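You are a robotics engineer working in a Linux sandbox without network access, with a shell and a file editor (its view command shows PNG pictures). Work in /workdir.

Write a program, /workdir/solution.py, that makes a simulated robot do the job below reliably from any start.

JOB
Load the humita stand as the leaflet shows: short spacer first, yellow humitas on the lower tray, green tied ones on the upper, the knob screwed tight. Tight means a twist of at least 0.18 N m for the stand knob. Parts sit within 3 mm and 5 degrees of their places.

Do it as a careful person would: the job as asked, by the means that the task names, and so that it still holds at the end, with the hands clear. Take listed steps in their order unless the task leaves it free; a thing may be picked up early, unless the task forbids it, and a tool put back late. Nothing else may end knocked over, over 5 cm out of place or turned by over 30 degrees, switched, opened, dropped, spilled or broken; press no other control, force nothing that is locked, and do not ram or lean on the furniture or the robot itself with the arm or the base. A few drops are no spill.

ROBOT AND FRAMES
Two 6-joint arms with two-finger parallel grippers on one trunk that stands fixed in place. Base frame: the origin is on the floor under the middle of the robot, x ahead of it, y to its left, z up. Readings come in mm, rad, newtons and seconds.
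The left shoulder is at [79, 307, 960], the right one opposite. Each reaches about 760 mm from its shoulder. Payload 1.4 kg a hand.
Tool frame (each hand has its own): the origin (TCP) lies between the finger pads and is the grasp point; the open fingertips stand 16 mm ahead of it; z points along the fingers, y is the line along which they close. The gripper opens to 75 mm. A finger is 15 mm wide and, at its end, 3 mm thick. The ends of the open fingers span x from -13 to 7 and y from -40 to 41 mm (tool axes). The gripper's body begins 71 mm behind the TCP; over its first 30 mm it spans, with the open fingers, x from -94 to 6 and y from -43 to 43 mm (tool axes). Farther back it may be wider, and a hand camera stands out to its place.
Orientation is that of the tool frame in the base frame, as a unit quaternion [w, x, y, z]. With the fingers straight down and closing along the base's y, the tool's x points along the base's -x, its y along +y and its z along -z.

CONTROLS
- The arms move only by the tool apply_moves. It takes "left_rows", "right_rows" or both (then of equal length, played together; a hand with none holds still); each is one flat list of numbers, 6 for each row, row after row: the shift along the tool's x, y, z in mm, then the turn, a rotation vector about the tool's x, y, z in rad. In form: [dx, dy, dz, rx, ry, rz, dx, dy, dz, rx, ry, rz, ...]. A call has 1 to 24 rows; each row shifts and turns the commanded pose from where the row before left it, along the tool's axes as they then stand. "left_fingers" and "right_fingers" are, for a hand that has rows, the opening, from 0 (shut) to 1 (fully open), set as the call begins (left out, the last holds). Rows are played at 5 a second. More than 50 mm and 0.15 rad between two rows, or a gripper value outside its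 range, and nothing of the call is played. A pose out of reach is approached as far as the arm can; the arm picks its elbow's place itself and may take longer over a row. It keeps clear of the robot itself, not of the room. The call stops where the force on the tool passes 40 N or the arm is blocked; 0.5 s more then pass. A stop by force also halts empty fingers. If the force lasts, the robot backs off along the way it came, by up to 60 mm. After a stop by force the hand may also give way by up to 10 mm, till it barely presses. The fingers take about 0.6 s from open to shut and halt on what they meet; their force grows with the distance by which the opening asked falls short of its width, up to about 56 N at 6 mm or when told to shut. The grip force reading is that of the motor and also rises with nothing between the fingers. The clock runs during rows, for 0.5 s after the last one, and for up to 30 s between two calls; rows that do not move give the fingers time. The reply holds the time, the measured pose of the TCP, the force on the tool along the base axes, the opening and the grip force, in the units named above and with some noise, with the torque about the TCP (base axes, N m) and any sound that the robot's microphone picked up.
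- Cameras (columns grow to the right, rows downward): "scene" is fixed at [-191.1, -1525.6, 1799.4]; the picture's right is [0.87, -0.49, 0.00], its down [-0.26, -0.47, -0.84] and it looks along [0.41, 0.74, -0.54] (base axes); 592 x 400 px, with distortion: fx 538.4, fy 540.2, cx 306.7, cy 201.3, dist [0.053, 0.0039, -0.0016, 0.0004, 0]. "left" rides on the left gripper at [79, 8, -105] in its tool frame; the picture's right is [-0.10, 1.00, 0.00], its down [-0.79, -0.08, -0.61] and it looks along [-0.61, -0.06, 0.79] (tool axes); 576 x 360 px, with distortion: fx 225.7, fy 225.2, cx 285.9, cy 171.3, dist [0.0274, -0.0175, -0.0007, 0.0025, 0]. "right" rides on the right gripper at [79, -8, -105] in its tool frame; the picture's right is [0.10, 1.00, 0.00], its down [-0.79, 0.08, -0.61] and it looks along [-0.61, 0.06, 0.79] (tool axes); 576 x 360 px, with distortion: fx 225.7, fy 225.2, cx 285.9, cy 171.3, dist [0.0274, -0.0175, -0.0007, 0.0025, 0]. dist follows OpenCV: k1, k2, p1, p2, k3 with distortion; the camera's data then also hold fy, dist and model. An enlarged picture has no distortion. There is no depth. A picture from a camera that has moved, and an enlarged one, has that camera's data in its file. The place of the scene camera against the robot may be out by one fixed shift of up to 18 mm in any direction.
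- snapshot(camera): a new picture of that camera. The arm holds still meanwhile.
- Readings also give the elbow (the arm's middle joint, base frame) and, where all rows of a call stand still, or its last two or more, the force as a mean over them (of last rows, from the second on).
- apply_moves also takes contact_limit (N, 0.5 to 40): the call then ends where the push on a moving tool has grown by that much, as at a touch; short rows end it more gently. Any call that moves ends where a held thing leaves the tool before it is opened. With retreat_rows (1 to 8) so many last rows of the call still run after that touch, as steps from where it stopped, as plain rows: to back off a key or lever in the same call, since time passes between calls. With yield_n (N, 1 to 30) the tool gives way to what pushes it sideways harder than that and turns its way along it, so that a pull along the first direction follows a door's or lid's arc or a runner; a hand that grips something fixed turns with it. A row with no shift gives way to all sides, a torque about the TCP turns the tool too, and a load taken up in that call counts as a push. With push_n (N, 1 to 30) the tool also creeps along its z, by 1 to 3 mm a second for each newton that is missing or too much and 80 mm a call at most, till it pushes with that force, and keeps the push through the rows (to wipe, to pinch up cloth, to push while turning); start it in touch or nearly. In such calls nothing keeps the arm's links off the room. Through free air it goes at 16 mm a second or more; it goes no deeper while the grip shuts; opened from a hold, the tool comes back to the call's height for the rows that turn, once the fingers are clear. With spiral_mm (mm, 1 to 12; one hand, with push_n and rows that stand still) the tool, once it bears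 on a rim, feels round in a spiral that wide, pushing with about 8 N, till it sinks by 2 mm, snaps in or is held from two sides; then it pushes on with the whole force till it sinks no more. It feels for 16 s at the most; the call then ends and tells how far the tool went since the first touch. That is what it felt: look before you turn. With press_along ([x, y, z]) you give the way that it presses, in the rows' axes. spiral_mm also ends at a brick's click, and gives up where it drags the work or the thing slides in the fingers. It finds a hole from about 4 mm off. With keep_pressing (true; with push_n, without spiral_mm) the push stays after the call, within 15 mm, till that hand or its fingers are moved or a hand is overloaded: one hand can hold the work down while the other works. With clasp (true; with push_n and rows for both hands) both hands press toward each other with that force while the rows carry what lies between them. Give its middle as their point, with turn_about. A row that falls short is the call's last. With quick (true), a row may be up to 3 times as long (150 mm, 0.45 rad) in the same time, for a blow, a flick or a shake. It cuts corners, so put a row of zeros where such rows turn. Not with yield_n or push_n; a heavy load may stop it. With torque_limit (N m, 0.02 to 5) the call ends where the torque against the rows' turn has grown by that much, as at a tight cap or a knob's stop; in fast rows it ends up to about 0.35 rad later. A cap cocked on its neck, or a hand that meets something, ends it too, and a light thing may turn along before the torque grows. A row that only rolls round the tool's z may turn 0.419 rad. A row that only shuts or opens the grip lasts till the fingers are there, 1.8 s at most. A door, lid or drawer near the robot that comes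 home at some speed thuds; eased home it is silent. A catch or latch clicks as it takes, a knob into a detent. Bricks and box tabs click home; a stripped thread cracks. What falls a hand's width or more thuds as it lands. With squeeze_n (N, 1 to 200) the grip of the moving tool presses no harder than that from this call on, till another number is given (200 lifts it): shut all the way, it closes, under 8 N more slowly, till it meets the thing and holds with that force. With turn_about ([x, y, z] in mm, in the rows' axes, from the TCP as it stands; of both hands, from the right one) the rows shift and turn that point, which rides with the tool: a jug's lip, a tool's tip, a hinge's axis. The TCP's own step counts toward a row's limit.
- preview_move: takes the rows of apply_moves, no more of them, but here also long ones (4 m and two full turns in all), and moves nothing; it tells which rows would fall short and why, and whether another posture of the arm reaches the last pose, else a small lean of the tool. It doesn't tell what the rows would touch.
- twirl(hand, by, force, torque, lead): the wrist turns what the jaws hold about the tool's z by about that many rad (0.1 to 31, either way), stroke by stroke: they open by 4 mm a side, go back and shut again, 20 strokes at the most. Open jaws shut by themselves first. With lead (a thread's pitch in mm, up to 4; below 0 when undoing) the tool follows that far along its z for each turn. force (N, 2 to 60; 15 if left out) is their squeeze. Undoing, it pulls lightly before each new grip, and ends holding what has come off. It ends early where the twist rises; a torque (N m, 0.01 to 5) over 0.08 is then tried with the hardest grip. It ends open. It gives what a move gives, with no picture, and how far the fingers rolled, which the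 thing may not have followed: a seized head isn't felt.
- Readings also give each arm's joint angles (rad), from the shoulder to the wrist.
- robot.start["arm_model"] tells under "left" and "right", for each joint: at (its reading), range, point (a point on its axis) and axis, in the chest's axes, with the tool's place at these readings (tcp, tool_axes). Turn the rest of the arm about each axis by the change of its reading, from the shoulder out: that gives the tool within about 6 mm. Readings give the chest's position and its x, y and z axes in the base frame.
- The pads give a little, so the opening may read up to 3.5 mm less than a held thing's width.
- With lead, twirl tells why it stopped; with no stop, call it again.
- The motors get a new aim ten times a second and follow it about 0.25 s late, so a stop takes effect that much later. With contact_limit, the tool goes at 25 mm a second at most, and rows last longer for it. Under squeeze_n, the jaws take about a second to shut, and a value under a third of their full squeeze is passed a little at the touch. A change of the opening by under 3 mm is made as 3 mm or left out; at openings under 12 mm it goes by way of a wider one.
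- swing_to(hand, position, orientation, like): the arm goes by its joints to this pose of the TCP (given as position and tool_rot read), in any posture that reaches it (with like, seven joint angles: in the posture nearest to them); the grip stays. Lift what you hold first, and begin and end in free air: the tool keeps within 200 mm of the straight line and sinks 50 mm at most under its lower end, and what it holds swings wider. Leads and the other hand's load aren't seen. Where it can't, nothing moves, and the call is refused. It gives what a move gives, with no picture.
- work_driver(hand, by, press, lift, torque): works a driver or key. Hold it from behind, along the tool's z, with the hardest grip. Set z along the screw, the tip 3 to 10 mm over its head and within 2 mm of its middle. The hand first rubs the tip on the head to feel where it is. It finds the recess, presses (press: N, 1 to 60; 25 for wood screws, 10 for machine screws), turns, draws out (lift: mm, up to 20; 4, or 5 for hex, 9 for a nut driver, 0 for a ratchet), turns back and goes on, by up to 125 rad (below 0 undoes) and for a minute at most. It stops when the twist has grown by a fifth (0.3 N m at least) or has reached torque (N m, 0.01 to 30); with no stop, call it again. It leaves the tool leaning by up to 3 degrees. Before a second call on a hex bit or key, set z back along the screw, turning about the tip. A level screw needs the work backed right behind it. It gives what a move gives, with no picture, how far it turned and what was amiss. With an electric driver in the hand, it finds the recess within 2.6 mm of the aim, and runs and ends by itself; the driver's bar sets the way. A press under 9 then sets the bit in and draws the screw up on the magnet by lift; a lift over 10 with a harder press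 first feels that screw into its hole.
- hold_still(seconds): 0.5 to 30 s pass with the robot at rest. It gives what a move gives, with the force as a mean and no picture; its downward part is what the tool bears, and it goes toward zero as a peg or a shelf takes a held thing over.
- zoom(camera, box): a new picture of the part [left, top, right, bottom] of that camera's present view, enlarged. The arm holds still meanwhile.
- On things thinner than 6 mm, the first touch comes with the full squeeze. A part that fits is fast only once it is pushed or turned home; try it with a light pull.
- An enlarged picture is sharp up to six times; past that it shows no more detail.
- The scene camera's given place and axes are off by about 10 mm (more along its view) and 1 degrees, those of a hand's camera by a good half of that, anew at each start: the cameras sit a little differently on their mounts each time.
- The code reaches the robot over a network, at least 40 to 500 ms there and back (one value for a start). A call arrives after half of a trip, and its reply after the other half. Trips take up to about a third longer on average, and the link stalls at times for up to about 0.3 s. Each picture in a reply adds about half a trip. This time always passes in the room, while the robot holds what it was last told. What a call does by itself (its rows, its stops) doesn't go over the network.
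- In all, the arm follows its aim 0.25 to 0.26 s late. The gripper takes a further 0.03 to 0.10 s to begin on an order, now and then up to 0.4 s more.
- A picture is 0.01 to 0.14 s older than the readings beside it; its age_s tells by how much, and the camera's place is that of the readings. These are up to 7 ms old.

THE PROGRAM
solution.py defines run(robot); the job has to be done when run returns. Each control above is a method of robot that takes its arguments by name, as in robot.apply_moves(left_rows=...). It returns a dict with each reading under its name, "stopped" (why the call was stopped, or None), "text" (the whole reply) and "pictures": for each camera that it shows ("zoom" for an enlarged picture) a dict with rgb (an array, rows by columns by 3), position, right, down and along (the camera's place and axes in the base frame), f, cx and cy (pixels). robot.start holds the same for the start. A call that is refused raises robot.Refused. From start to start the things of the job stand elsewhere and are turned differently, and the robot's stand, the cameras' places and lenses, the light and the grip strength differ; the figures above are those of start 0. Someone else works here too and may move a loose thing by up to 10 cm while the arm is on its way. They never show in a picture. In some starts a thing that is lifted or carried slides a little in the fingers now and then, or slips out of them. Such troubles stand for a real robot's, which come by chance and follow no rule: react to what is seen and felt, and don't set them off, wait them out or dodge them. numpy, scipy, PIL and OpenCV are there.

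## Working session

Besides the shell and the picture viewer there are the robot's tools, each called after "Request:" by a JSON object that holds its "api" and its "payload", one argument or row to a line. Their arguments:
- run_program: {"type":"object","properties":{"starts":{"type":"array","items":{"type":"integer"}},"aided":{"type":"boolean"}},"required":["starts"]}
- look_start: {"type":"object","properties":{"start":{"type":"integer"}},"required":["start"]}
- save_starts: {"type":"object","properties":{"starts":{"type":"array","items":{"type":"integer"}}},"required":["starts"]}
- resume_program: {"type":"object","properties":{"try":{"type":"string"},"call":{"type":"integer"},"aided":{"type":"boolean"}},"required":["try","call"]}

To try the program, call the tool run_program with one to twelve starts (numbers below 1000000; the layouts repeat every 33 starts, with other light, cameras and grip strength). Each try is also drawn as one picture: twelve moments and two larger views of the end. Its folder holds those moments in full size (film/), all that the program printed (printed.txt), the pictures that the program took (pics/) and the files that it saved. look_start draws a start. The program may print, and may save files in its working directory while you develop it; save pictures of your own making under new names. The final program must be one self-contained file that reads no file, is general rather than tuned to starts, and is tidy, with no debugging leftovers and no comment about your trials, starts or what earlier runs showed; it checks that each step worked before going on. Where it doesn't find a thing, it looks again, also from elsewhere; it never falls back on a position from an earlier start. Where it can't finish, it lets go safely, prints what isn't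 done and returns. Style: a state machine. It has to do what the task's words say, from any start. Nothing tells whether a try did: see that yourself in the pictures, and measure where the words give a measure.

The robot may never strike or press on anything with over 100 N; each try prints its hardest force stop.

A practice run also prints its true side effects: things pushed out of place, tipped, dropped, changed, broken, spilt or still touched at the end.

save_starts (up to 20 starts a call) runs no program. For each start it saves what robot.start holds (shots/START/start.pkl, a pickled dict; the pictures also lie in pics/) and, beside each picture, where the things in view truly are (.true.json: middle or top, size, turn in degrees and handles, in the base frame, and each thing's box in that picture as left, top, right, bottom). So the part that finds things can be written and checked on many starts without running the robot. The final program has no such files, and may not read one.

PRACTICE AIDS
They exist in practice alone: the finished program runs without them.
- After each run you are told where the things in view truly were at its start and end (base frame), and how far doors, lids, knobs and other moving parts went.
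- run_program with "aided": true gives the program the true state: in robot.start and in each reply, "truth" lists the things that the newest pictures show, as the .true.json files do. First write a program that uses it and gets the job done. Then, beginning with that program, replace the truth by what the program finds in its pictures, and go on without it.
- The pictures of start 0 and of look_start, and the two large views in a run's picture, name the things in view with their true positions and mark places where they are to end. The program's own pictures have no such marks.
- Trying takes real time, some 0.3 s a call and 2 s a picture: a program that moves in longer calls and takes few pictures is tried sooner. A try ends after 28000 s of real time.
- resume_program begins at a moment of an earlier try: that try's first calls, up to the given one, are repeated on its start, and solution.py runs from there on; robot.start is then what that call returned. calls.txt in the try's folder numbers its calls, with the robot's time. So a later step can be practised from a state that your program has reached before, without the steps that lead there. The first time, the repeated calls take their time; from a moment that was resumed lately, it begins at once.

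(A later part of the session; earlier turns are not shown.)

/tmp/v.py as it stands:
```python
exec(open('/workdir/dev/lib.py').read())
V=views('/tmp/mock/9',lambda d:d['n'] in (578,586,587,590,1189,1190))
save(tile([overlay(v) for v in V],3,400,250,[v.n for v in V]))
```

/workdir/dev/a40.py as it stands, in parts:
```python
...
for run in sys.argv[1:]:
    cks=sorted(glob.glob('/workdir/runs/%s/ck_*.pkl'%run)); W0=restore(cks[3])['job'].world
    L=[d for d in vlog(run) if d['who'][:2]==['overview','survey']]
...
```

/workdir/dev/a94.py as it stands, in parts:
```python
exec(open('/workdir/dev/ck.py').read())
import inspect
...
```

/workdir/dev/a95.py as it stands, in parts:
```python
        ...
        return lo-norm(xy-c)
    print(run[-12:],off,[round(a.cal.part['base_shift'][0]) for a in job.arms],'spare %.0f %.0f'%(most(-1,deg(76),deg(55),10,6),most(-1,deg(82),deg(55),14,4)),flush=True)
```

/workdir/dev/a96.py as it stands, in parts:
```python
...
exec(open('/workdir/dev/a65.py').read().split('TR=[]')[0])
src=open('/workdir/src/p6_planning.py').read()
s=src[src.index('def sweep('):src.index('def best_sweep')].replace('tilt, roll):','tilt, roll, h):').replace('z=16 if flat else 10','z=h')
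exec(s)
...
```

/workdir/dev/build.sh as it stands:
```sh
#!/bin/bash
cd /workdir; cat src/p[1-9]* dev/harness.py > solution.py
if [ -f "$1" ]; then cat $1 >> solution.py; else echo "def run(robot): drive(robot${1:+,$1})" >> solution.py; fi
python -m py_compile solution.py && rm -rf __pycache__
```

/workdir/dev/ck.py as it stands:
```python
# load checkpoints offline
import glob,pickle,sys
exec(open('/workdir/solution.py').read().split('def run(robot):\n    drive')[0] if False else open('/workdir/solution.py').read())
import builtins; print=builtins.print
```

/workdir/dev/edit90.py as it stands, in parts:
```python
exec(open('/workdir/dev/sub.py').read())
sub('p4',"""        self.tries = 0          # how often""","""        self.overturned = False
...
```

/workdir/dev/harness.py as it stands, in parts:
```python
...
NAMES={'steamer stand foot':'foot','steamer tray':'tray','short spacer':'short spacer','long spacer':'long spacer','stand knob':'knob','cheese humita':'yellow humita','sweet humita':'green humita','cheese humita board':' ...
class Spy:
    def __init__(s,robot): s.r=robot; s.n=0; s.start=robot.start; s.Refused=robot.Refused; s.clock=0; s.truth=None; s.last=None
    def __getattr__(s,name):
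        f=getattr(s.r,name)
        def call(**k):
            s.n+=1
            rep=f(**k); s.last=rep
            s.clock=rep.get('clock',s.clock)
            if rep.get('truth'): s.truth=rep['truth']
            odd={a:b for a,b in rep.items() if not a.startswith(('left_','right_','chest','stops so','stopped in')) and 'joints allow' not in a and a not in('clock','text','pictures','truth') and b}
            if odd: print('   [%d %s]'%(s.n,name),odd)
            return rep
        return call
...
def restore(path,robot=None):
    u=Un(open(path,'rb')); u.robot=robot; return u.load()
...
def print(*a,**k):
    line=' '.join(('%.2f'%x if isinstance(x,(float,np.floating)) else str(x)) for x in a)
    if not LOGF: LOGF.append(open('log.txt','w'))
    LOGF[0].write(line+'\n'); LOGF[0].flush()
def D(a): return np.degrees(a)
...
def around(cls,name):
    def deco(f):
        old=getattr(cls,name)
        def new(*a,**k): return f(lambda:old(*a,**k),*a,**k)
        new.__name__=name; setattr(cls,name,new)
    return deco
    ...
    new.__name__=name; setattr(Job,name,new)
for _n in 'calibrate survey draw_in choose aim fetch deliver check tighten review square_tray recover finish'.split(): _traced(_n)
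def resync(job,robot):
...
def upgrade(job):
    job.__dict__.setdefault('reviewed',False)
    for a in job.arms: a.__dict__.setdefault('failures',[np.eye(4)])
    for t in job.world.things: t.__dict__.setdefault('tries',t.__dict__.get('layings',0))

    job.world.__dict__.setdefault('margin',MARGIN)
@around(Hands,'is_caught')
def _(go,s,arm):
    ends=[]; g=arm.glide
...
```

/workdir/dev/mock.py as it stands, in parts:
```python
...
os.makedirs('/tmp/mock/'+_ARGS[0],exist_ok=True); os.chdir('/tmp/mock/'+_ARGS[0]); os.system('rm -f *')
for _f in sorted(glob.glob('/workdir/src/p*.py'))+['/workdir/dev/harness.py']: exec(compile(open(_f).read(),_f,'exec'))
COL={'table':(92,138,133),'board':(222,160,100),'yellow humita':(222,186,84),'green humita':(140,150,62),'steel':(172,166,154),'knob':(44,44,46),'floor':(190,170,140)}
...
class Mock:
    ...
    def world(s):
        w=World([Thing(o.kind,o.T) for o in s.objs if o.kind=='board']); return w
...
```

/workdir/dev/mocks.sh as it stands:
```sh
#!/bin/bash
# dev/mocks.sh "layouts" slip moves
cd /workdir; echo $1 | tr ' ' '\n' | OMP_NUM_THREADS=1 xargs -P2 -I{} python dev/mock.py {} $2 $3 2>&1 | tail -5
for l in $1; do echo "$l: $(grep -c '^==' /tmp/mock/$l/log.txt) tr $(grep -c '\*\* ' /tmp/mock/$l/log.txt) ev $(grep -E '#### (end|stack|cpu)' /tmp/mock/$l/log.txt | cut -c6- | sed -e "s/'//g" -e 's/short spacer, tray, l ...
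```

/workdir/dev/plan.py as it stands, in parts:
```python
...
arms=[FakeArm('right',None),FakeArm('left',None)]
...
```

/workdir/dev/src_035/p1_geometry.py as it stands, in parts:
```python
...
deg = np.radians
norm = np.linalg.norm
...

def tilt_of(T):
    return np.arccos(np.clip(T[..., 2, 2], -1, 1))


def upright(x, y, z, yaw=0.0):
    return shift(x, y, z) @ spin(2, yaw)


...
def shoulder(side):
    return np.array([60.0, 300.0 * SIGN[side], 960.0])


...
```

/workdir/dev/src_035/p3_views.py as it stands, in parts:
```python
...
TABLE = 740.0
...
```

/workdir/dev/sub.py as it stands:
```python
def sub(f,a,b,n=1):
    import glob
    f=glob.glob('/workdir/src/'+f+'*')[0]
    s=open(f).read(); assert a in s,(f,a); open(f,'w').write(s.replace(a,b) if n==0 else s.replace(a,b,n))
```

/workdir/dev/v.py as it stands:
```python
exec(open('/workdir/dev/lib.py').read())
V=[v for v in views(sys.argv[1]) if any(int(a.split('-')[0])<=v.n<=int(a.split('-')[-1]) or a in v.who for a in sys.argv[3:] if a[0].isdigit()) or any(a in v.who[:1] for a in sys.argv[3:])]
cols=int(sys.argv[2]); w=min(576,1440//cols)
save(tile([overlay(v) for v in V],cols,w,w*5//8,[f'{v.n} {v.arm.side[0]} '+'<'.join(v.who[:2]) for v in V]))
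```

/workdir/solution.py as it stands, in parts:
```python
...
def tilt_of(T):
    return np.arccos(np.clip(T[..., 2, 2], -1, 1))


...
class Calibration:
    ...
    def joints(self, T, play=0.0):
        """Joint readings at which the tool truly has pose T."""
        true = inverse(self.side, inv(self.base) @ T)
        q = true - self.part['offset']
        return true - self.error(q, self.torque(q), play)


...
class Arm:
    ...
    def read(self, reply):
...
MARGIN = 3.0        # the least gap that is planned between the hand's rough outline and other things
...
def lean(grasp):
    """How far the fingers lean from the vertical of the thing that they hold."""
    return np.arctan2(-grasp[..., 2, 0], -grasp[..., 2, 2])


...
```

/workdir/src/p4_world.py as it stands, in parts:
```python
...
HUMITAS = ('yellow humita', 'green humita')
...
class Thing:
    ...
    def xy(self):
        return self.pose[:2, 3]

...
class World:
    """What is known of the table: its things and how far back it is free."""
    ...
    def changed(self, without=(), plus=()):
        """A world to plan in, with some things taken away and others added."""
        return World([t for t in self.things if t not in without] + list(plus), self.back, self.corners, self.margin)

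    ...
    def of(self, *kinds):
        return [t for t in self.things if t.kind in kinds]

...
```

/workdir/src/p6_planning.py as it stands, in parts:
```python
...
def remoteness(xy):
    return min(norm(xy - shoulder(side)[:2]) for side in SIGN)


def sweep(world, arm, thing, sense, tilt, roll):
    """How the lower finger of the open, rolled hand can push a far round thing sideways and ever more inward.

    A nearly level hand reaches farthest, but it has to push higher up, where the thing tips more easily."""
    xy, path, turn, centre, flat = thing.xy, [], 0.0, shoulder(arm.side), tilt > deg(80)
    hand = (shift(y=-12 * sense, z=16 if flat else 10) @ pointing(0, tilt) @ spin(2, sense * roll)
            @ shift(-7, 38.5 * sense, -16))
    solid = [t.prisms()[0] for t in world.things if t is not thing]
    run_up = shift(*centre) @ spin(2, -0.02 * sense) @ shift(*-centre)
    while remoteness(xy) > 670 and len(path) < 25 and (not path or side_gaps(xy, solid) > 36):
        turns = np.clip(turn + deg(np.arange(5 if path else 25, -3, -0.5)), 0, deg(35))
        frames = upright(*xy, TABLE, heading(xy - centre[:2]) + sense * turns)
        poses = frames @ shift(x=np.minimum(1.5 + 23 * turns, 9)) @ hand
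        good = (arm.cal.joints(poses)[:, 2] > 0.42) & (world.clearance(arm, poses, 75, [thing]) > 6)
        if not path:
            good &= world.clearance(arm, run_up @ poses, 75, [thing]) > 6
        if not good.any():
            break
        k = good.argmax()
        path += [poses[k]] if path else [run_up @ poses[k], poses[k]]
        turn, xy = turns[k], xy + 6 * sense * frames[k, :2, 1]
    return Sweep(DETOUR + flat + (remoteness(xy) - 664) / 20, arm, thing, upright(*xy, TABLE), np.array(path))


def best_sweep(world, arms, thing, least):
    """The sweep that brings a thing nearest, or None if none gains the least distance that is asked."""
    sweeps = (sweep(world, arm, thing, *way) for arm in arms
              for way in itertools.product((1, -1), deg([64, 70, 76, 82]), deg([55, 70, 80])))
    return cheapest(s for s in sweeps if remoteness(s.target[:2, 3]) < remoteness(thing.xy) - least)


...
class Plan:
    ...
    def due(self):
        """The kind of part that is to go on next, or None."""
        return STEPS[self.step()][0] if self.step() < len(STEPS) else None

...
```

```bash
cd /workdir && ls runs/036_start111 | grep ck_0[45] | tr '\n' ' '; echo; grep -nE "^(####|==|Trouble|  POCKET)" runs/036_start111/log.txt | sed -n '14,48p' | cut -c1-150; grep -n "" runs/036_start111/calls.txt | sed -n '498,504p' | cut -c1-120
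```

```text
ck_0401.pkl ck_0416.pkl ck_0434.pkl ck_0450.pkl ck_0454.pkl ck_0456.pkl ck_0490.pkl ck_0501.pkl ck_0520.pkl ck_0533.pkl ck_0535.pkl ck_0570.pkl ck_0580.pkl ck_0596.pkl 
43:#### call 211 t=418 real 800 cpu 38 survey
47:#### call 242 t=465 real 879 cpu 42 choose
49:== short spacer right tilt 40 cost 0.0 from [634.  -50.6 740. ] to [475.1 -35.6 754. ] yaw -7
63:Trouble: the short spacer sticks on the rod
64:#### call 277 t=553 real 1048 cpu 44 recover
67:#### call 283 t=565 real 1072 cpu 44 survey
71:#### call 314 t=612 real 1140 cpu 50 choose
73:== short spacer right tilt 45 cost 0.0 from [635.1 -48.8 739.8] to [480.6 -33.5 754. ] yaw -20
89:#### call 350 t=692 real 1306 cpu 51 choose
91:== tray left tilt 40 cost 0.0 from [538.1 203.6 740.6] to [479.7 -33.2 776. ] yaw -5
98:Trouble: the tray is not in the hand
99:#### call 368 t=731 real 1370 cpu 53 recover
100:#### call 370 t=735 real 1373 cpu 53 survey
104:#### call 401 t=781 real 1442 cpu 58 choose
106:== tray left tilt 40 cost 0.0 from [528.6 213.6 740.5] to [480.  -33.5 776. ] yaw -4
119:#### call 434 t=854 real 1555 cpu 60 choose
120:== yellow humita right tilt 35 cost 0.7 from [277.8 111.1 746.1] to [553.5 -39.7 779.6] yaw 85
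129:Trouble: the yellow humita is not in the hand
130:#### call 454 t=895 real 1610 cpu 60 recover
131:#### call 456 t=899 real 1616 cpu 60 survey
137:#### call 490 t=951 real 1698 cpu 65 choose
138:== yellow humita right tilt 35 cost 1.4 from [567.4 -28.7 777.3] to [553.8 -39.4 779.7] yaw -95
151:  POCKET 520 [557. -39.] [ 0.7 -1.7 -1.8] -3.67 end 5.8 share 0.82
152:#### call 520 t=1009 real 1793 cpu 66 choose
153:== yellow humita right tilt 35 cost 1.4 from [557.  -39.4 777.3] to [555.2 -40.  780.6] yaw -95
159:Trouble: the hand does not get to the yellow humita
160:#### call 533 t=1030 real 1828 cpu 66 recover
161:#### call 535 t=1034 real 1833 cpu 67 survey
167:#### call 570 t=1090 real 1923 cpu 71 choose
168:== yellow humita right tilt 50 cost 1.8 from [554.3 -39.3 778.4] to [555.  -40.2 780.3] yaw 85
181:  POCKET 596 [558. -37.] [ 3.5 -2.8 -2.4] -1.97 end 4.9 share 1.51
182:#### call 596 t=1136 real 1999 cpu 73 choose
183:== yellow humita right tilt 50 cost 1.8 from [558.4 -37.1 776.7] to [555.2 -40.4 780.6] yaw 85
196:  POCKET 625 [558. -39.] [ 3.3 -1.9 -0.8] 0.51 end 1.7 share 1.27
197:#### call 625 t=1181 real 2080 cpu 74 choose
498:498 972.0 s apply_moves
499:499 974.4 s apply_moves
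500:500 976.8 s apply_moves
501:501 977.1 s zoom
502:502 981.4 s apply_moves
503:503 985.4 s apply_moves
504:504 986.5 s swing_to
```

```bash
cd /workdir && python - <<'E'
s=open('/workdir/dev/harness.py').read()
s=s.replace("    job.world.__dict__.setdefault('margin',MARGIN)\n","    job.world.__dict__.setdefault('margin',MARGIN)\n    for t in job.world.things: t.__dict__.setdefault('overturned',False)\n")
s=s.replace("square_tray recover finish'","square_tray recover finish turn_over'")
s+='''
@around(Hands,'topple')
def _(go,s,arm,target):
    print('== topple',arm.side,'lean %.0f'%D(lean(arm.held.grasp)),target[:3,3],'pitch %.0f'%D(tilt_of(target)),'q',np.round(arm.cal.joints(target@arm.held.grasp),2).tolist()); go()
'''
open('/workdir/dev/harness.py','w').write(s)
E
dev/build.sh "resume='036_start111/ck_0501.pkl',stop=lambda job,state: job.robot.n>680 or any(t.fitted for t in job.world.of(*HUMITAS))"; tail -1 solution.py; awk 'length>120' src/*
```

```text
def run(robot): drive(robot,resume='036_start111/ck_0501.pkl',stop=lambda job,state: job.robot.n>680 or any(t.fitted for t in job.world.of(*HUMITAS)))
```

Request:
{"api": "resume_program", "payload": {
  "try": "036_start111",
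  "call": 501
}}

```text
start 111: the program ran to its end; ended at 1151 s after 95 calls; force stops 0; side effects: none; picture: runs/037_start111/film.png
truly, at the start (base frame, mm): steamer stand foot middle [499.0, -88.0, 813.0], turned -73.0 degrees; short spacer middle [645.0, -40.0, 751.0], turned 169.0 degrees; steamer tray middle [542.0, 214.0, 755.0], turned -90.0 degrees; cheese humita middle [310.0, 14.0, 757.0], turned 173.0 degrees; cheese humita middle [283.0, 117.0, 758.0], turned 138.0 degrees; cheese humita middle [293.0, 223.0, 758.0], turned 1.0 degrees; cheese humita middle [292.0, 336.0, 758.0], turned -61.0 degrees; long spacer middle [330.0, -121.0, 758.0], turned -127.0 degrees; steamer tray middle [555.0, -456.0, 755.0], turned -94.0 degrees; sweet humita middle [294.0, -226.0, 758.0], turned 146.0 degrees; sweet humita middle [314.0, -320.0, 758.0], turned -5.0 degrees; sweet humita middle [352.0, -407.0, 758.0], turned -52.0 degrees; sweet humita middle [295.0, -587.0, 752.0], turned 62.0 degrees; stand knob middle [453.0, -219.0, 756.0], turned 120.0 degrees; sweet humita board middle [313.0, -359.0, 743.0], turned -91.0 degrees; cheese humita board middle [292.0, 184.0, 743.0], turned -91.0 degrees
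truly, at the end (base frame, mm): steamer stand foot middle [487.0, -24.0, 813.0], turned -94.0 degrees; short spacer middle [487.0, -24.0, 765.0], turned 138.0 degrees; steamer tray middle [487.0, -24.0, 791.0], turned -94.0 degrees; cheese humita middle [310.0, 14.0, 757.0], turned 173.0 degrees; cheese humita middle [563.0, -30.0, 790.0], turned -94.0 degrees; cheese humita middle [292.0, 223.0, 758.0], turned 1.0 degrees; cheese humita middle [292.0, 336.0, 758.0], turned -61.0 degrees; long spacer middle [330.0, -121.0, 758.0], turned -127.0 degrees; steamer tray middle [555.0, -456.0, 755.0], turned -94.0 degrees; sweet humita middle [294.0, -226.0, 758.0], turned 146.0 degrees; sweet humita middle [314.0, -320.0, 758.0], turned -5.0 degrees; sweet humita middle [352.0, -407.0, 758.0], turned -52.0 degrees; sweet humita middle [295.0, -587.0, 752.0], turned 62.0 degrees; stand knob middle [453.0, -219.0, 756.0], turned 120.0 degrees; leaflet middle [813.0, -53.0, 873.0], turned -89.0 degrees; cheese humita board middle [292.0, 184.0, 743.0], turned -91.0 degrees
```

```bash
cd /workdir; cut -c1-200 runs/037_start111/log.txt; python dev/v.py 037_start111 4 misplacement inspect remeasure
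```

```text
  inhand 505 NONE  [12.8 67.1] w 43.30 tilt []
  tray 506 [ 1.6 -0.4  0.3] [ 0.6 -1.8  0.3] 133 z 36.5 tilt 0.1
  tray 508 [-1.  -0.5  0.8] [ 0.  -0.1 -0. ] 118 z 37.2 tilt 0.1
  tray 510 [-0.  -0.1 -0.2] [-0. -0.  0.] 104 z 37.1 tilt 0.0
  release [ 0.4 -0.3  2.8] [-0.3 -0.2 -0. ]
  tray 514 [-0.7 -0.1  0.1] [-0.2  1.3 -0.1] 46 z 37.2 tilt 1.3
  tray 517 [ 0.7 -0.6 -0.4] [ 0.1 -0.  -0. ] 141 z 36.8 tilt 1.3
  POCKET 518 [557. -37.] [ 3.3 -1.9 -1.9] -1.50 end 4.5 share inf
#### call 518 t=1007 real 68 cpu 2 choose
#### call 518 t=1007 real 68 cpu 2 turn_over
  tray 520 [ 1.1  1.9 -0.4] [-0.1  0.1  0. ] 71 z 36.4 tilt 1.4
  meas 521 [ 3.9 -2.4  1.4] [-5.4  4.3  2.9] 0.92
  tray 524 [-0.8 -2.8 -0.9] [ 0.  -0.3 -0.1] 61 z 35.5 tilt 1.1
  gripped 526 42.90 7.30 [ 0.8 -0.1  1. ] [-0.3 -0.1 -0. ]
  inhand 528 NONE  [ 9.1 47.1] w 42.90 tilt []
== topple right lean 60 [ 530.  -208.7  798.3] pitch 115 q [-0.19, 1.27, 0.99, 1.1, -0.96, 1.16]
  anchor moved 531 [ 1.1 -0.2 -0.7] dt 1.10
  inhand 532 [-0.6  0.1  0.6] [-0.  -0.3  0.1]  [87.5 45.7] w 42.90 tilt []
#### call 535 t=1047 real 146 cpu 3 survey
  tray 563 [-1.3  1.7  0.4] [ 0.  -1.1  0.1] 193 z 36.0 tilt 0.0
  tray 565 [0.1 0.1 0. ] [0. 0. 0.] 196 z 36.0 tilt 0.0
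  tray 567 [ 0.   0.2 -0.1] [-0.  0. -0.] 195 z 35.8 tilt 0.1
  tray 569 [ 0.4 -1.2  0.6] [-0.  -0.1 -0.1] 193 z 36.4 tilt 0.1
  things bo(288,180) bo(302,-366) fo*(480,-34) sh*(481,-35) tr*(480,-34) tr(540,-466) ye(289,329) ye(531,-254) ye(304,11) ye(289,217) gr(279,-594) gr(340,-415) gr(283,-232) gr(302,-328) kn(443,-228) l
#### call 569 t=1101 real 245 cpu 8 choose
== yellow humita right tilt 35 cost 0.7 from [ 531.  -253.6  740. ] to [554.5 -40.4 779.7] yaw 85
  meas 571 [ 0.9 -0.3 -0. ] [ 0.1  0.  -0.1] 1.00
  meas 574 [-4.7  0.1 -0.2] [-0.2 -0.  -0.3] 1.00
  gripped 576 43.30 3.40 [-1.1  0.   3.6] [ 0.  -0.1  0. ]
  inhand 578 [-0.3  0.7 -1. ] [-0.  -0.6 -0.5]  [79.2 68.6] w 43.30 tilt []
  anchor moved 580 [-1.  -0.4 -2.8] dt 1.00
  inhand 581 [0.5 0.1 0.1] [ 0.1 -0.4 -0. ]  [89.6 68.6] w 43.30 tilt []
  tray 582 [0.9 1.6 0.1] [0.1 0.1 0.1] 128 z 36.5 tilt 0.1
  tray 584 [-0.7 -0.5 -0.6] [-0.  0.  0.] 115 z 35.9 tilt 0.1
  tray 588 [ 0.1  0.2 -0.1] [ 0. -0.  0.] 107 z 35.8 tilt 0.1
  release [-0.2 -0.4  4.4] [ 0.1 -0.  -0.2]
  tray 592 [-0.7 -0.4  1.3] [-0.2  1.6 -0.1] 52 z 37.1 tilt 1.7
  tray 595 [ 1.1 -0.8  0.1] [ 0.1 -0.1 -0. ] 145 z 37.2 tilt 1.6
  POCKET 596 [557. -41.] [-0.2 -1.8 -0.9] -0.65 end 0.1 share 0.61
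#### call 596 t=1150 real 347 cpu 9 choose
#### end call 596 t=1150 real 347 done False troubles 5
```

View /workdir/dev/s.png

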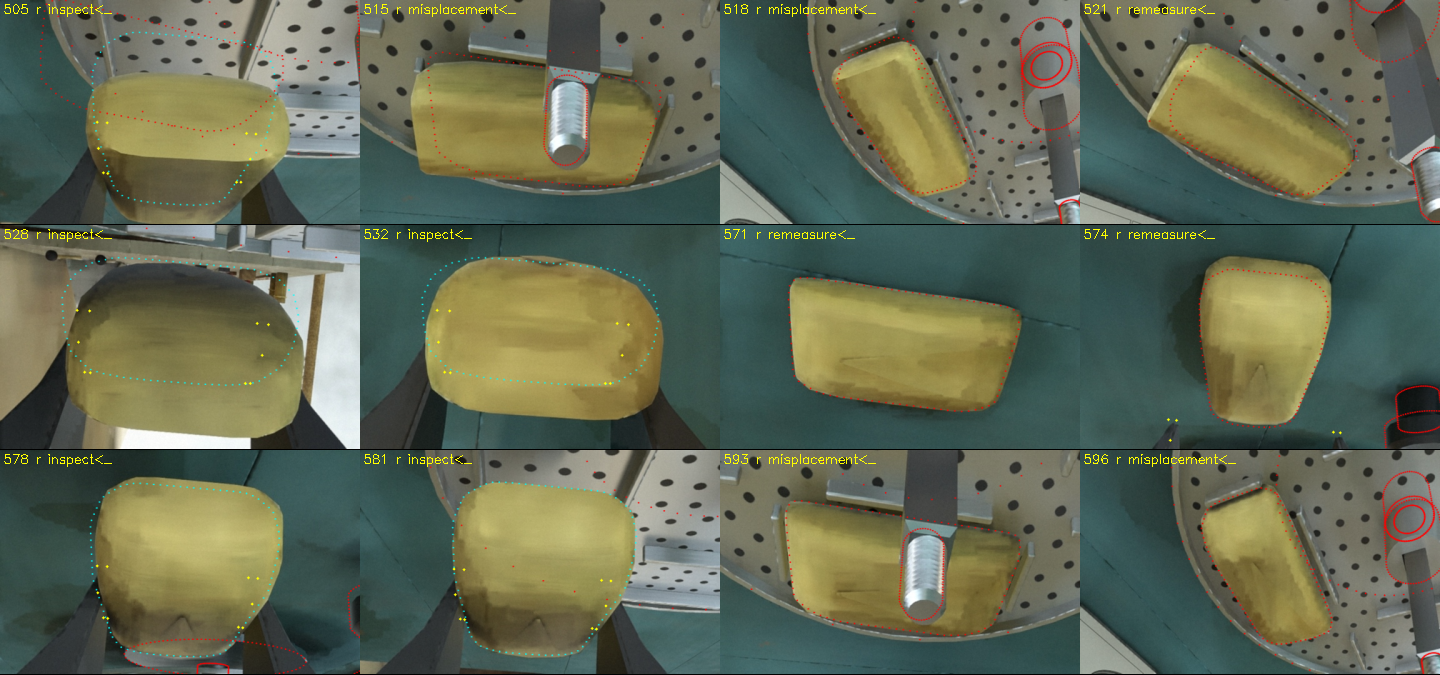

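View /workdir/runs/037_start111/film.png

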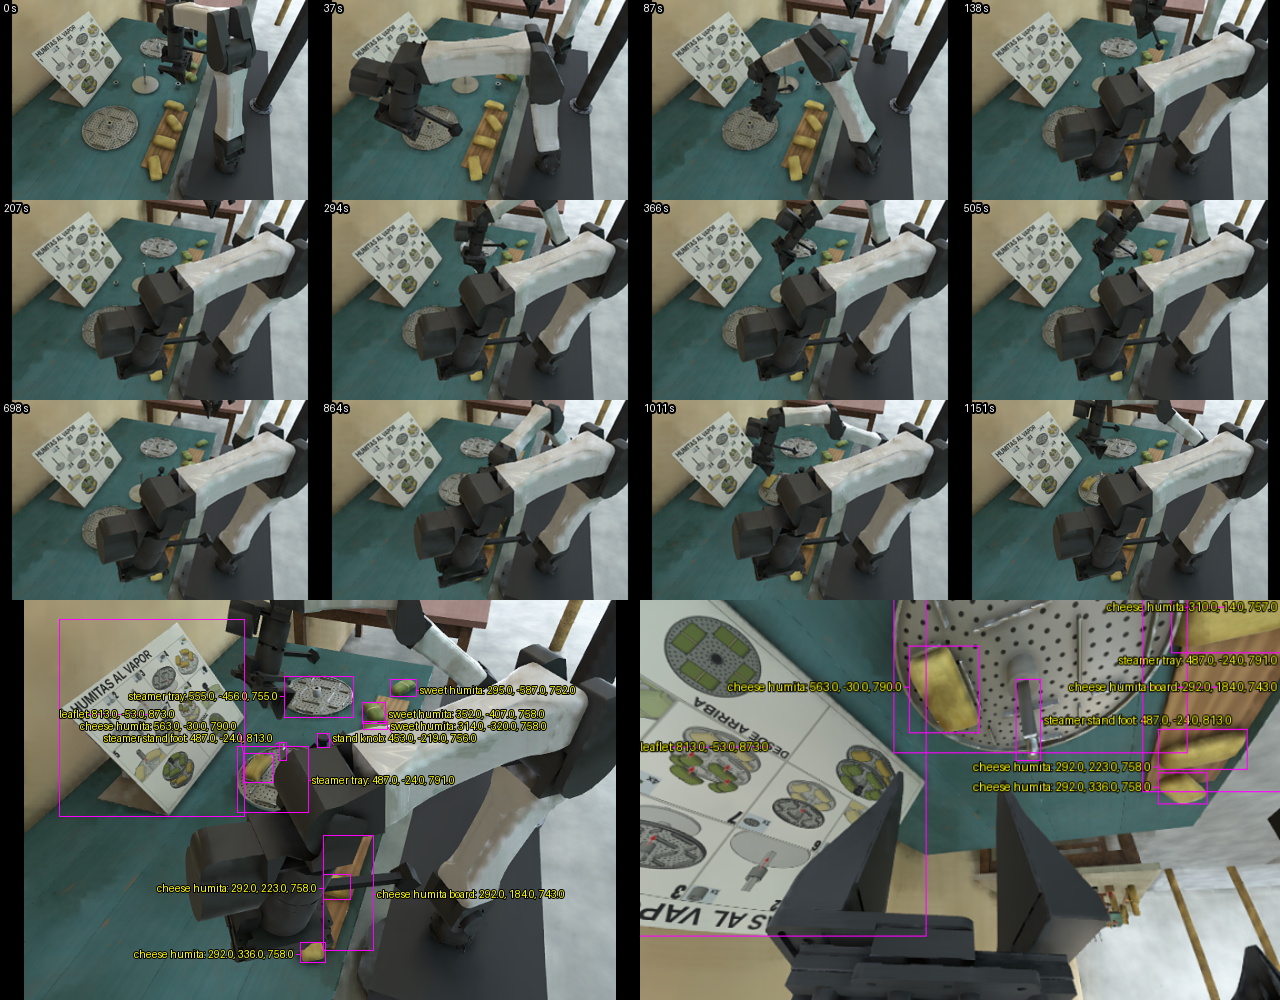

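```bash
cd /workdir && cp -r src dev/src_037 && dev/build.sh "stop=lambda job,state: job.robot.n>520 or job.troubles>5 or state==job.choose and not job.plan.too_far()"; tail -1 solution.py
```

```text
def run(robot): drive(robot,stop=lambda job,state: job.robot.n>520 or job.troubles>5 or state==job.choose and not job.plan.too_far())
```

Request:
{"api": "run_program", "payload": {
  "starts": [112,145,103]
}}

```text
start 112: the program ran to its end; ended at 862 s after 524 calls; force stops 0; side effects: none; picture: runs/038_start112/film.png
truly, at the start (base frame, mm): steamer stand foot middle [727.0, -225.0, 813.0], turned -97.0 degrees; short spacer middle [693.0, -96.0, 751.0], turned 33.0 degrees; steamer tray middle [734.0, 109.0, 755.0], turned 101.0 degrees; cheese humita middle [479.0, -41.0, 756.0], turned 83.0 degrees; cheese humita middle [502.0, 111.0, 758.0], turned -10.0 degrees; cheese humita middle [511.0, 189.0, 758.0], turned -4.0 degrees; cheese humita middle [520.0, 306.0, 758.0], turned 177.0 degrees; long spacer middle [789.0, -114.0, 758.0], turned 31.0 degrees; steamer tray middle [720.0, -498.0, 755.0], turned -95.0 degrees; sweet humita middle [516.0, -293.0, 758.0], turned 1.0 degrees; sweet humita middle [514.0, -371.0, 758.0], turned -6.0 degrees; sweet humita middle [511.0, -449.0, 758.0], turned 0.0 degrees; sweet humita middle [517.0, -557.0, 758.0], turned -166.0 degrees; stand knob middle [576.0, -177.0, 756.0], turned -97.0 degrees; sweet humita board middle [513.0, -410.0, 743.0], turned -92.0 degrees; cheese humita board middle [507.0, 150.0, 743.0], turned -96.0 degrees
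truly, at the end (base frame, mm): steamer stand foot middle [487.0, -112.0, 813.0], turned -109.0 degrees; short spacer middle [487.0, -112.0, 765.0], turned 21.0 degrees; steamer tray middle [486.0, -112.0, 791.0], turned 71.0 degrees; cheese humita middle [460.0, -181.0, 791.0], turned 161.0 degrees; cheese humita middle [556.0, -138.0, 791.0], turned 71.0 degrees; cheese humita middle [417.0, -87.0, 791.0], turned -109.0 degrees; cheese humita middle [510.0, -41.0, 791.0], turned 161.0 degrees; long spacer middle [789.0, -114.0, 758.0], turned 31.0 degrees; steamer tray middle [720.0, -498.0, 755.0], turned -95.0 degrees; sweet humita middle [516.0, -293.0, 758.0], turned 1.0 degrees; sweet humita middle [514.0, -371.0, 758.0], turned -6.0 degrees; sweet humita middle [511.0, -449.0, 758.0], turned 0.0 degrees; sweet humita middle [517.0, -557.0, 758.0], turned -166.0 degrees; stand knob middle [597.0, -329.0, 756.0], turned -112.0 degrees; cheese humita board middle [507.0, 150.0, 743.0], turned -96.0 degrees; sweet humita board middle [513.0, -410.0, 743.0], turned -92.0 degrees

start 145: the program ran to its end; ended at 935 s after 529 calls; force stops 0; side effects: none; picture: runs/038_start145/film.png
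truly, at the start (base frame, mm): steamer stand foot middle [727.0, -225.0, 813.0], turned -97.0 degrees; short spacer middle [693.0, -96.0, 751.0], turned 33.0 degrees; steamer tray middle [734.0, 109.0, 755.0], turned 101.0 degrees; cheese humita middle [479.0, -41.0, 756.0], turned 83.0 degrees; cheese humita middle [502.0, 111.0, 758.0], turned -10.0 degrees; cheese humita middle [511.0, 189.0, 758.0], turned -4.0 degrees; cheese humita middle [520.0, 306.0, 758.0], turned 177.0 degrees; long spacer middle [789.0, -114.0, 758.0], turned 31.0 degrees; steamer tray middle [720.0, -498.0, 755.0], turned -95.0 degrees; sweet humita middle [516.0, -293.0, 758.0], turned 1.0 degrees; sweet humita middle [514.0, -371.0, 758.0], turned -6.0 degrees; sweet humita middle [511.0, -449.0, 758.0], turned 0.0 degrees; sweet humita middle [517.0, -557.0, 758.0], turned -166.0 degrees; stand knob middle [576.0, -177.0, 756.0], turned -97.0 degrees; cheese humita board middle [507.0, 150.0, 743.0], turned -96.0 degrees; sweet humita board middle [513.0, -410.0, 743.0], turned -92.0 degrees
truly, at the end (base frame, mm): steamer stand foot middle [486.0, -111.0, 813.0], turned -110.0 degrees; short spacer middle [485.0, -112.0, 765.0], turned 25.0 degrees; steamer tray middle [486.0, -111.0, 791.0], turned 70.0 degrees; cheese humita middle [511.0, -41.0, 791.0], turned 160.0 degrees; cheese humita middle [555.0, -137.0, 791.0], turned 71.0 degrees; cheese humita middle [416.0, -84.0, 791.0], turned -110.0 degrees; cheese humita middle [460.0, -181.0, 791.0], turned 160.0 degrees; long spacer middle [789.0, -114.0, 758.0], turned 31.0 degrees; steamer tray middle [720.0, -498.0, 755.0], turned -95.0 degrees; sweet humita middle [516.0, -293.0, 758.0], turned 1.0 degrees; sweet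 humita middle [514.0, -371.0, 758.0], turned -6.0 degrees; sweet humita middle [511.0, -449.0, 758.0], turned 0.0 degrees; sweet humita middle [517.0, -557.0, 758.0], turned -166.0 degrees; stand knob middle [585.0, 29.0, 756.0], turned -82.0 degrees; cheese humita board middle [507.0, 150.0, 743.0], turned -96.0 degrees; sweet humita board middle [513.0, -410.0, 743.0], turned -92.0 degrees

start 103: the program ran to its end; ended at 540 s after 316 calls; force stops 0; side effects: none; picture: runs/038_start103/film.png
truly, at the start (base frame, mm): steamer stand foot middle [641.0, -61.0, 813.0], turned 178.0 degrees; short spacer middle [689.0, 75.0, 751.0], turned 138.0 degrees; steamer tray middle [676.0, 265.0, 755.0], turned -93.0 degrees; cheese humita middle [420.0, 235.0, 758.0], turned 178.0 degrees; cheese humita middle [481.0, -24.0, 756.0], turned 89.0 degrees; cheese humita middle [422.0, 147.0, 758.0], turned 23.0 degrees; cheese humita middle [422.0, 312.0, 758.0], turned -178.0 degrees; long spacer middle [532.0, -87.0, 758.0], turned 96.0 degrees; steamer tray middle [673.0, -352.0, 755.0], turned -94.0 degrees; sweet humita middle [429.0, -156.0, 758.0], turned -166.0 degrees; sweet humita middle [454.0, -255.0, 758.0], turned -8.0 degrees; sweet humita middle [449.0, -333.0, 758.0], turned -2.0 degrees; sweet humita middle [453.0, -419.0, 758.0], turned 75.0 degrees; stand knob middle [766.0, 86.0, 756.0], turned 44.0 degrees; cheese humita board middle [463.0, 176.0, 743.0], turned -87.0 degrees; sweet humita board middle [451.0, -294.0, 743.0], turned -94.0 degrees
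truly, at the end (base frame, mm): steamer stand foot middle [522.0, -45.0, 813.0], turned 167.0 degrees; short spacer middle [522.0, -46.0, 765.0], turned 116.0 degrees; steamer tray middle [676.0, 265.0, 755.0], turned -93.0 degrees; cheese humita middle [418.0, 242.0, 758.0], turned 179.0 degrees; cheese humita middle [540.0, -479.0, 752.0], turned -29.0 degrees; cheese humita middle [421.0, 154.0, 758.0], turned 23.0 degrees; cheese humita middle [420.0, 319.0, 758.0], turned -178.0 degrees; long spacer middle [543.0, -237.0, 758.0], turned 67.0 degrees; steamer tray middle [673.0, -352.0, 755.0], turned -94.0 degrees; sweet humita middle [453.0, -524.0, 752.0], turned 165.0 degrees; sweet humita middle [454.0, -255.0, 758.0], turned -8.0 degrees; sweet humita middle [449.0, -333.0, 758.0], turned -2.0 degrees; sweet humita middle [453.0, -419.0, 758.0], turned 75.0 degrees; stand knob middle [690.0, -28.0, 756.0], turned 22.0 degrees; cheese humita board middle [461.0, 182.0, 743.0], turned -87.0 degrees; sweet humita board middle [451.0, -294.0, 743.0], turned -94.0 degrees
```

```bash
cd /workdir; for s in 112 145 103; do echo "## $s"; grep -E "^(== sweep|Trouble|  send stop|  unsettled|#### end|EXC)" runs/038_start$s/log.txt | cut -c1-170; done
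cat > dev/a97.py <<'E'
exec(open('/workdir/dev/ck.py').read())
src=open('/workdir/src/p6_planning.py').read()
s=src[src.index('def sweep('):src.index('def best_sweep')].replace('tilt, roll):','tilt, roll, h):').replace('z=16 if flat else 10','z=h')
exec(s)
for run in ('038_start112','038_start145'):
    f=sorted(glob.glob('/workdir/runs/%s/ck_*.pkl'%run)); job=restore(f[-1])['job']; W=job.world; arm=job.arms[0]; t,=W.of('long spacer'); xy=t.xy.copy()
    c=shoulder('right')[:2]; u=(xy-c)/norm(xy-c); print(run,xy,norm(xy-c),arm.cal.part['base_shift'],arm.cal.part['offset']*1000,job.arms[1].cal.part['base_shift'])
    for name,w in (('empty',World([t],back=W.back)),('stand',W.changed(W.of(*HUMITAS)))):
        def most(*way):
            lo,hi=735,775
            for _ in range(6):
                m=(lo+hi)/2; t.pose=upright(*c+u*m,TABLE)
                if remoteness(sweep(w,arm,t,*way).target[:2,3])<m-6: lo=m
                else: hi=m
            return lo-700
        for h in (16,):
            for sense in (1,-1):
                print(name,h,sense,' | '.join(' '.join('%.0f'%most(sense,deg(tilt),deg(roll),h) for roll in (55,60,65,70,75,80)) for tilt in (76,79,82)),flush=True)
E
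python dev/a97.py
```

```text
## 112
  unsettled 253 [0.7 0.9 1.4] [ 0.6  0.  -0.1] q [0.13, 0.89, 1.43, 0.37, -0.75, -0.87] lag [ -2.3  39.7  16.4 -12.4  28.3 -16.1]
  unsettled 348 [ 1.5 -1.4  3.5] [-1.  -0.  -0.7] q [-0.95, 1.13, 0.79, 0.56, -0.35, -0.47] lag [  4.5 -20.7  -5.8  -5.1   7.1   9.6]
Trouble: no way to move the long spacer
Trouble: no way to move the long spacer
Trouble: no way to move the long spacer
#### end call 524 t=862 real 1608 done False troubles 3
## 145
  unsettled 217 [ 0.5 -0.3  1.9] [-0.2  0.4  0. ] q [-0.32, 1.4, 0.65, 0.15, -0.19, -0.12] lag [-5.2 32.5 -9.5  5.8 -7.2 -7.3]
  unsettled 384 [-1.6  1.6 -2.4] [ 0.1 -0.3  0. ] q [-0.78, 1.04, 0.94, 0.98, 0.39, 1.15] lag [ -6.  -23.7   2.4  -3.8  -9.7  -9.9]
  unsettled 389 [-0.6  0.4  1.3] [-0.4 -1.1  0.4] q [-0.78, 1.02, 0.96, 0.96, 0.39, 1.14] lag [ -5.3 -24.3   4.9  -6.2  -7.6 -10.1]
Trouble: no way to move the long spacer
Trouble: no way to move the long spacer
Trouble: no way to move the long spacer
#### end call 529 t=935 real 1696 done False troubles 3
## 103
Trouble: the short spacer sticks on the rod
  unsettled 259 [ 1.8 -1.2  2. ] [-0.3  0.1 -0.2] q [-0.31, 1.32, 0.79, 0.18, 0.16, 0.15] lag [  4.4  26.5  -7.6 -20.7  11.9  -6.5]
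== sweep knob left [770.7  85.6] to [690.  -32.1] 25
#### end call 316 t=539 real 1016 done False troubles 1
038_start112 [ 792.5 -113.6] 755.7985794592962 [-8.6 -0.9  7.3] [  0.   10.1  -1.4 -61.5  -2.3 -10.6] [8.6 0.9 4.9]
empty 16 1 47 47 47 46 46 46 | 35 51 50 50 49 49 | 35 35 52 52 35 35
empty 16 -1 46 46 45 44 44 44 | 49 49 49 48 48 46 | 52 52 51 50 35 35
stand 16 1 35 35 35 35 43 43 | 35 35 35 35 46 46 | 35 35 35 35 35 35
stand 16 -1 35 35 35 35 35 35 | 35 35 35 35 35 35 | 35 35 35 35 35 35
038_start145 [ 791.8 -114.3] 754.9692762646973 [-8.3 -1.1  6.6] [  0.    9.3  -5.8 -56.2  -2.  -14. ] [8.3 1.1 6.7]
empty 16 1 48 48 47 47 47 47 | 35 51 51 50 50 49 | 35 35 53 52 35 35
empty 16 -1 46 46 46 45 44 44 | 50 49 49 48 48 47 | 53 52 51 51 35 35
stand 16 1 35 35 35 35 44 44 | 35 35 35 35 47 46 | 35 35 35 35 35 35
stand 16 -1 35 35 35 35 35 35 | 35 35 35 35 35 35 | 35 35 35 35 35 35
```

```bash
cd /workdir && ls runs/038_start112 | grep ck_0[12] | tr '\n' ' '; grep -E "^(####|==)" runs/038_start112/log.txt | head -16 | cut -c1-120; cat > dev/a97.py <<'E'
exec(open('/workdir/dev/ck.py').read())
src=open('/workdir/src/p6_planning.py').read()
s=src[src.index('def sweep('):src.index('def best_sweep')].replace('tilt, roll):','tilt, roll, h):').replace('z=16 if flat else 10','z=h')
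exec(s)
run='038_start112'
for f in sorted(glob.glob('/workdir/runs/%s/ck_*.pkl'%run)):
    d=restore(f); job=d['job']
    if d['state']=='choose' and job.plan.due()=='tray': break
W=job.world; arm=job.arms[0]; t,=W.of('long spacer'); xy=t.xy.copy()
c=shoulder('right')[:2]; u=(xy-c)/norm(xy-c); print(f,xy,norm(xy-c))
def most(w,*way):
    lo,hi=735,775
    for _ in range(6):
        m=(lo+hi)/2; t.pose=upright(*c+u*m,TABLE)
        if remoteness(sweep(w,arm,t,*way).target[:2,3])<m-3: lo=m
        else: hi=m
    return lo-700
for name,w in (('empty',World([t],back=W.back)),('rod',W)):
    for h in (16,22,28):
        for sense in (1,-1):
            print(name,h,sense,' | '.join(' '.join('%.0f'%most(w,sense,deg(tilt),deg(roll),h) for roll in (55,62,70,80)) for tilt in (82,85,88,91)),flush=True)
E
python dev/a97.py
```

```text
ck_0102.pkl ck_0114.pkl ck_0123.pkl ck_0133.pkl ck_0142.pkl ck_0154.pkl ck_0167.pkl ck_0180.pkl ck_0194.pkl ck_0212.pkl ck_0230.pkl ck_0240.pkl ck_0262.pkl ck_0277.pkl ck_0295.pkl #### call 0 t=0 real 0 cpu 0 calibrate
#### call 76 t=121 real 209 cpu 11 survey
#### call 102 t=152 real 299 cpu 47 choose
== aside yellow humita left tilt 25 cost 1.2 from [483.  -40.4 742.9] to [485. 390. 740.] yaw -165
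#### call 123 t=217 real 393 cpu 48 choose
== aside knob right tilt 25 cost 0.6 from [ 582.9 -176.2  739.8] to [ 605. -330.  740.] yaw -15
#### call 142 t=246 real 448 cpu 49 choose
== foot right tilt 55 cost 0.3 from [ 729.3 -224.3  739.8] to [ 490. -112.  740.] yaw -20
#### call 167 t=293 real 537 cpu 51 choose
== short spacer right tilt 50 cost 0.5 from [695.6 -95.8 739.6] to [ 490.7 -112.3  754. ] yaw -4
#### call 194 t=345 real 639 cpu 53 choose
== tray left tilt 55 cost 2.4 from [737.  109.7 740.1] to [ 491.7 -112.5  776. ] yaw -20
#### call 230 t=409 real 780 cpu 54 choose
== yellow humita right tilt 50 cost 1.5 from [505.3 111.2 745.8] to [ 560.9 -137.1  779.5] yaw -110
#### call 262 t=463 real 900 cpu 56 choose
== yellow humita right tilt 30 cost 1.1 from [ 562.8 -134.7  776. ] to [ 560.5 -136.4  779.2] yaw -109
/workdir/runs/038_start112/ck_0194.pkl [ 791.9 -113.7] 755.2108321340456
empty 16 1 35 35 52 35 | 35 35 35 35 | 35 35 35 35 | 35 35 35 35
empty 16 -1 53 52 51 35 | 35 35 35 35 | 35 35 35 35 | 35 35 35 35
empty 22 1 35 54 53 52 | 35 35 54 52 | 35 35 35 35 | 35 35 35 35
empty 22 -1 54 53 52 51 | 35 55 54 51 | 35 35 35 35 | 35 35 35 35
empty 28 1 35 56 54 53 | 35 58 56 54 | 35 35 56 54 | 35 35 35 35
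empty 28 -1 56 54 54 52 | 58 56 55 53 | 35 57 56 52 | 35 57 35 35
rod 16 1 35 35 49 35 | 35 35 35 35 | 35 35 35 35 | 35 35 35 35
rod 16 -1 35 35 35 35 | 35 35 35 35 | 35 35 35 35 | 35 35 35 35
rod 22 1 35 52 51 49 | 35 35 52 49 | 35 35 35 35 | 35 35 35 35
rod 22 -1 35 35 35 35 | 35 35 35 35 | 35 35 35 35 | 35 35 35 35
rod 28 1 35 53 52 50 | 35 55 53 51 | 35 35 54 51 | 35 35 35 35
rod 28 -1 35 35 35 35 | 35 35 35 35 | 35 35 35 35 | 35 35 35 35
```

```bash
cd /workdir && (dev/mocks.sh "2 7" 0.1 1 2>&1 | tail -6 | cut -c1-200); cat src/p[1-9]* > solution.py && python -m py_compile solution.py && rm -rf __pycache__; python -m pyflakes solution.py 2>&1 | head; python - <<'E'
import ast,re,collections
s=open('/workdir/solution.py').read(); t=ast.parse(s)
words=collections.Counter(re.findall(r'\w+',s))
names=[n.name for n in ast.walk(t) if isinstance(n,(ast.FunctionDef,ast.ClassDef))]+[x.id for n in t.body if isinstance(n,ast.Assign) for y in n.targets for x in ast.walk(y) if isinstance(x,ast.Name)]
print('unused',[n for n in names if words[n]<2])
print('long',[i for i,l in enumerate(s.splitlines()) if len(l)>120], len(s.splitlines()))
print(re.findall(r'.*(?:open\(|pickle|truth|print\(|trial|start \d|debug).*',s))
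E
cp solution.py dev/final_039.py
```

```text
2: 3 tr 306 ev end call 955 t=1621 real 273 done False troubles 15 stack [] [] knob [-2131] cpu 270 rss 346
 1 Not done: short spacer, tray, yellow humita, long spacer, tray, green ; 1 cannot find: foot, knob, short spacer; 2 cannot find: green humita; 1 cannot find: green humita, knob, long spacer; 1 canno
7: 6 tr 256 ev end call 850 t=1377 real 276 done False troubles 15 stack [] [] knob [-2131] cpu 273 rss 342
 1 Not done: short spacer, tray, yellow humita, long spacer, tray, green ; 1 cannot find: foot; 4 cannot find: green humita; 1 cannot find: green humita, short spacer; 2 cannot find: knob; 2 cannot fi
python3.13: No module named pyflakes
unused ['tilt_of']
long [] 2763
["            print('Trouble:', why)", "            print('Not done:', ', '.join(left + ['tightening the knob'] * (not self.tight)) or 'the last look')"]
```

```bash
cd /workdir && cat dev/mocks.sh; grep -n -i "argv\|MOVES\|SLIP" dev/mock.py | cut -c1-200; python - <<'E'
exec(open('/workdir/dev/sub.py').read())
d='''def tilt_of(T):
    return np.arccos(np.clip(T[..., 2, 2], -1, 1))


'''
sub('p1',d,'')
s=open('/workdir/dev/harness.py').read().replace('class Spy:',d+'class Spy:',1); open('/workdir/dev/harness.py','w').write(s)
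E
```

```text
#!/bin/bash
# dev/mocks.sh "layouts" slip moves
cd /workdir; echo $1 | tr ' ' '\n' | OMP_NUM_THREADS=1 xargs -P2 -I{} python dev/mock.py {} $2 $3 2>&1 | tail -5
for l in $1; do echo "$l: $(grep -c '^==' /tmp/mock/$l/log.txt) tr $(grep -c '\*\* ' /tmp/mock/$l/log.txt) ev $(grep -E '#### (end|stack|cpu)' /tmp/mock/$l/log.txt | cut -c6- | sed -e "s/'//g" -e 's/short spacer, tray, long spacer, tray, knob/ALL/' | paste -sd' ')"; grep -E 'Trouble|EXC|Not done' /tmp/mock/$l/log.txt | cut -c1-70 | sort | uniq -c | sed 's/  */ /g;s/Trouble: //' | paste -sd';' | cut -c1-400; done
1:"""Offline stand-in: python dev/mock.py LAYOUT [slip rate] [moves] -> /tmp/mock/LAYOUT/log.txt"""
3:_ARGS=sys.argv[1:]
13:    def __init__(s,seed,slip,moves):
14:        s.rng=np.random.default_rng(seed); s.slip,s.moves=slip,moves; seen={}
78:                if T[2,3]>TABLE+15 and s.rng.random()<s.slip*moved/400:
79:                    s.held[k]=None; s.width[k]=0.0; o.T=shift(*s.rng.normal(size=2)*6)@T@spin(2,s.rng.normal()*.2); s.rest(o); s.fallen(o); print('  ** slip',o.kind,o.T[:3,3])
98:    def apply_moves(s,left_rows=None,right_rows=None,left_fingers=None,right_fingers=None,**opt):
106:        if t and not t.thing.fitted and len(rows)>8 and not s.held[k] and s.rng.random()<s.moves:
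```

```bash
cd /workdir && (dev/mocks.sh "2 7" 0.03 0.01 2>&1 | tail -6 | cut -c1-260); cat src/p[1-9]* > solution.py && python -m py_compile solution.py && rm -rf __pycache__; cp solution.py dev/final_039.py; grep -c tilt_of solution.py; tail -8 solution.py
```

```text
2: 17 tr 0 ev end call 671 t=1284 real 69 done True troubles 0 stack [ALL] [y36 0.7, y36 0.4, y36 0.5, y36 0.7, g102 0.1, g102 0.9, g102 0.1, g102 0.1] knob [23] cpu 69 rss 288

7: 24 tr 2 ev end call 843 t=1585 real 89 done True troubles 2 stack [ALL] [y36 0.2, y36 0.2, y36 0.7, y36 0.5, g102 0.7, g102 0.7, g102 0.4, g102 0.4] knob [25] cpu 89 rss 286
 1 the green humita is not in the hand; 1 the green humita is not where it was
0
        return None


def run(robot):
    job = Job(robot)
    state = job.calibrate
    while state:
        state = job.advance(state)
```

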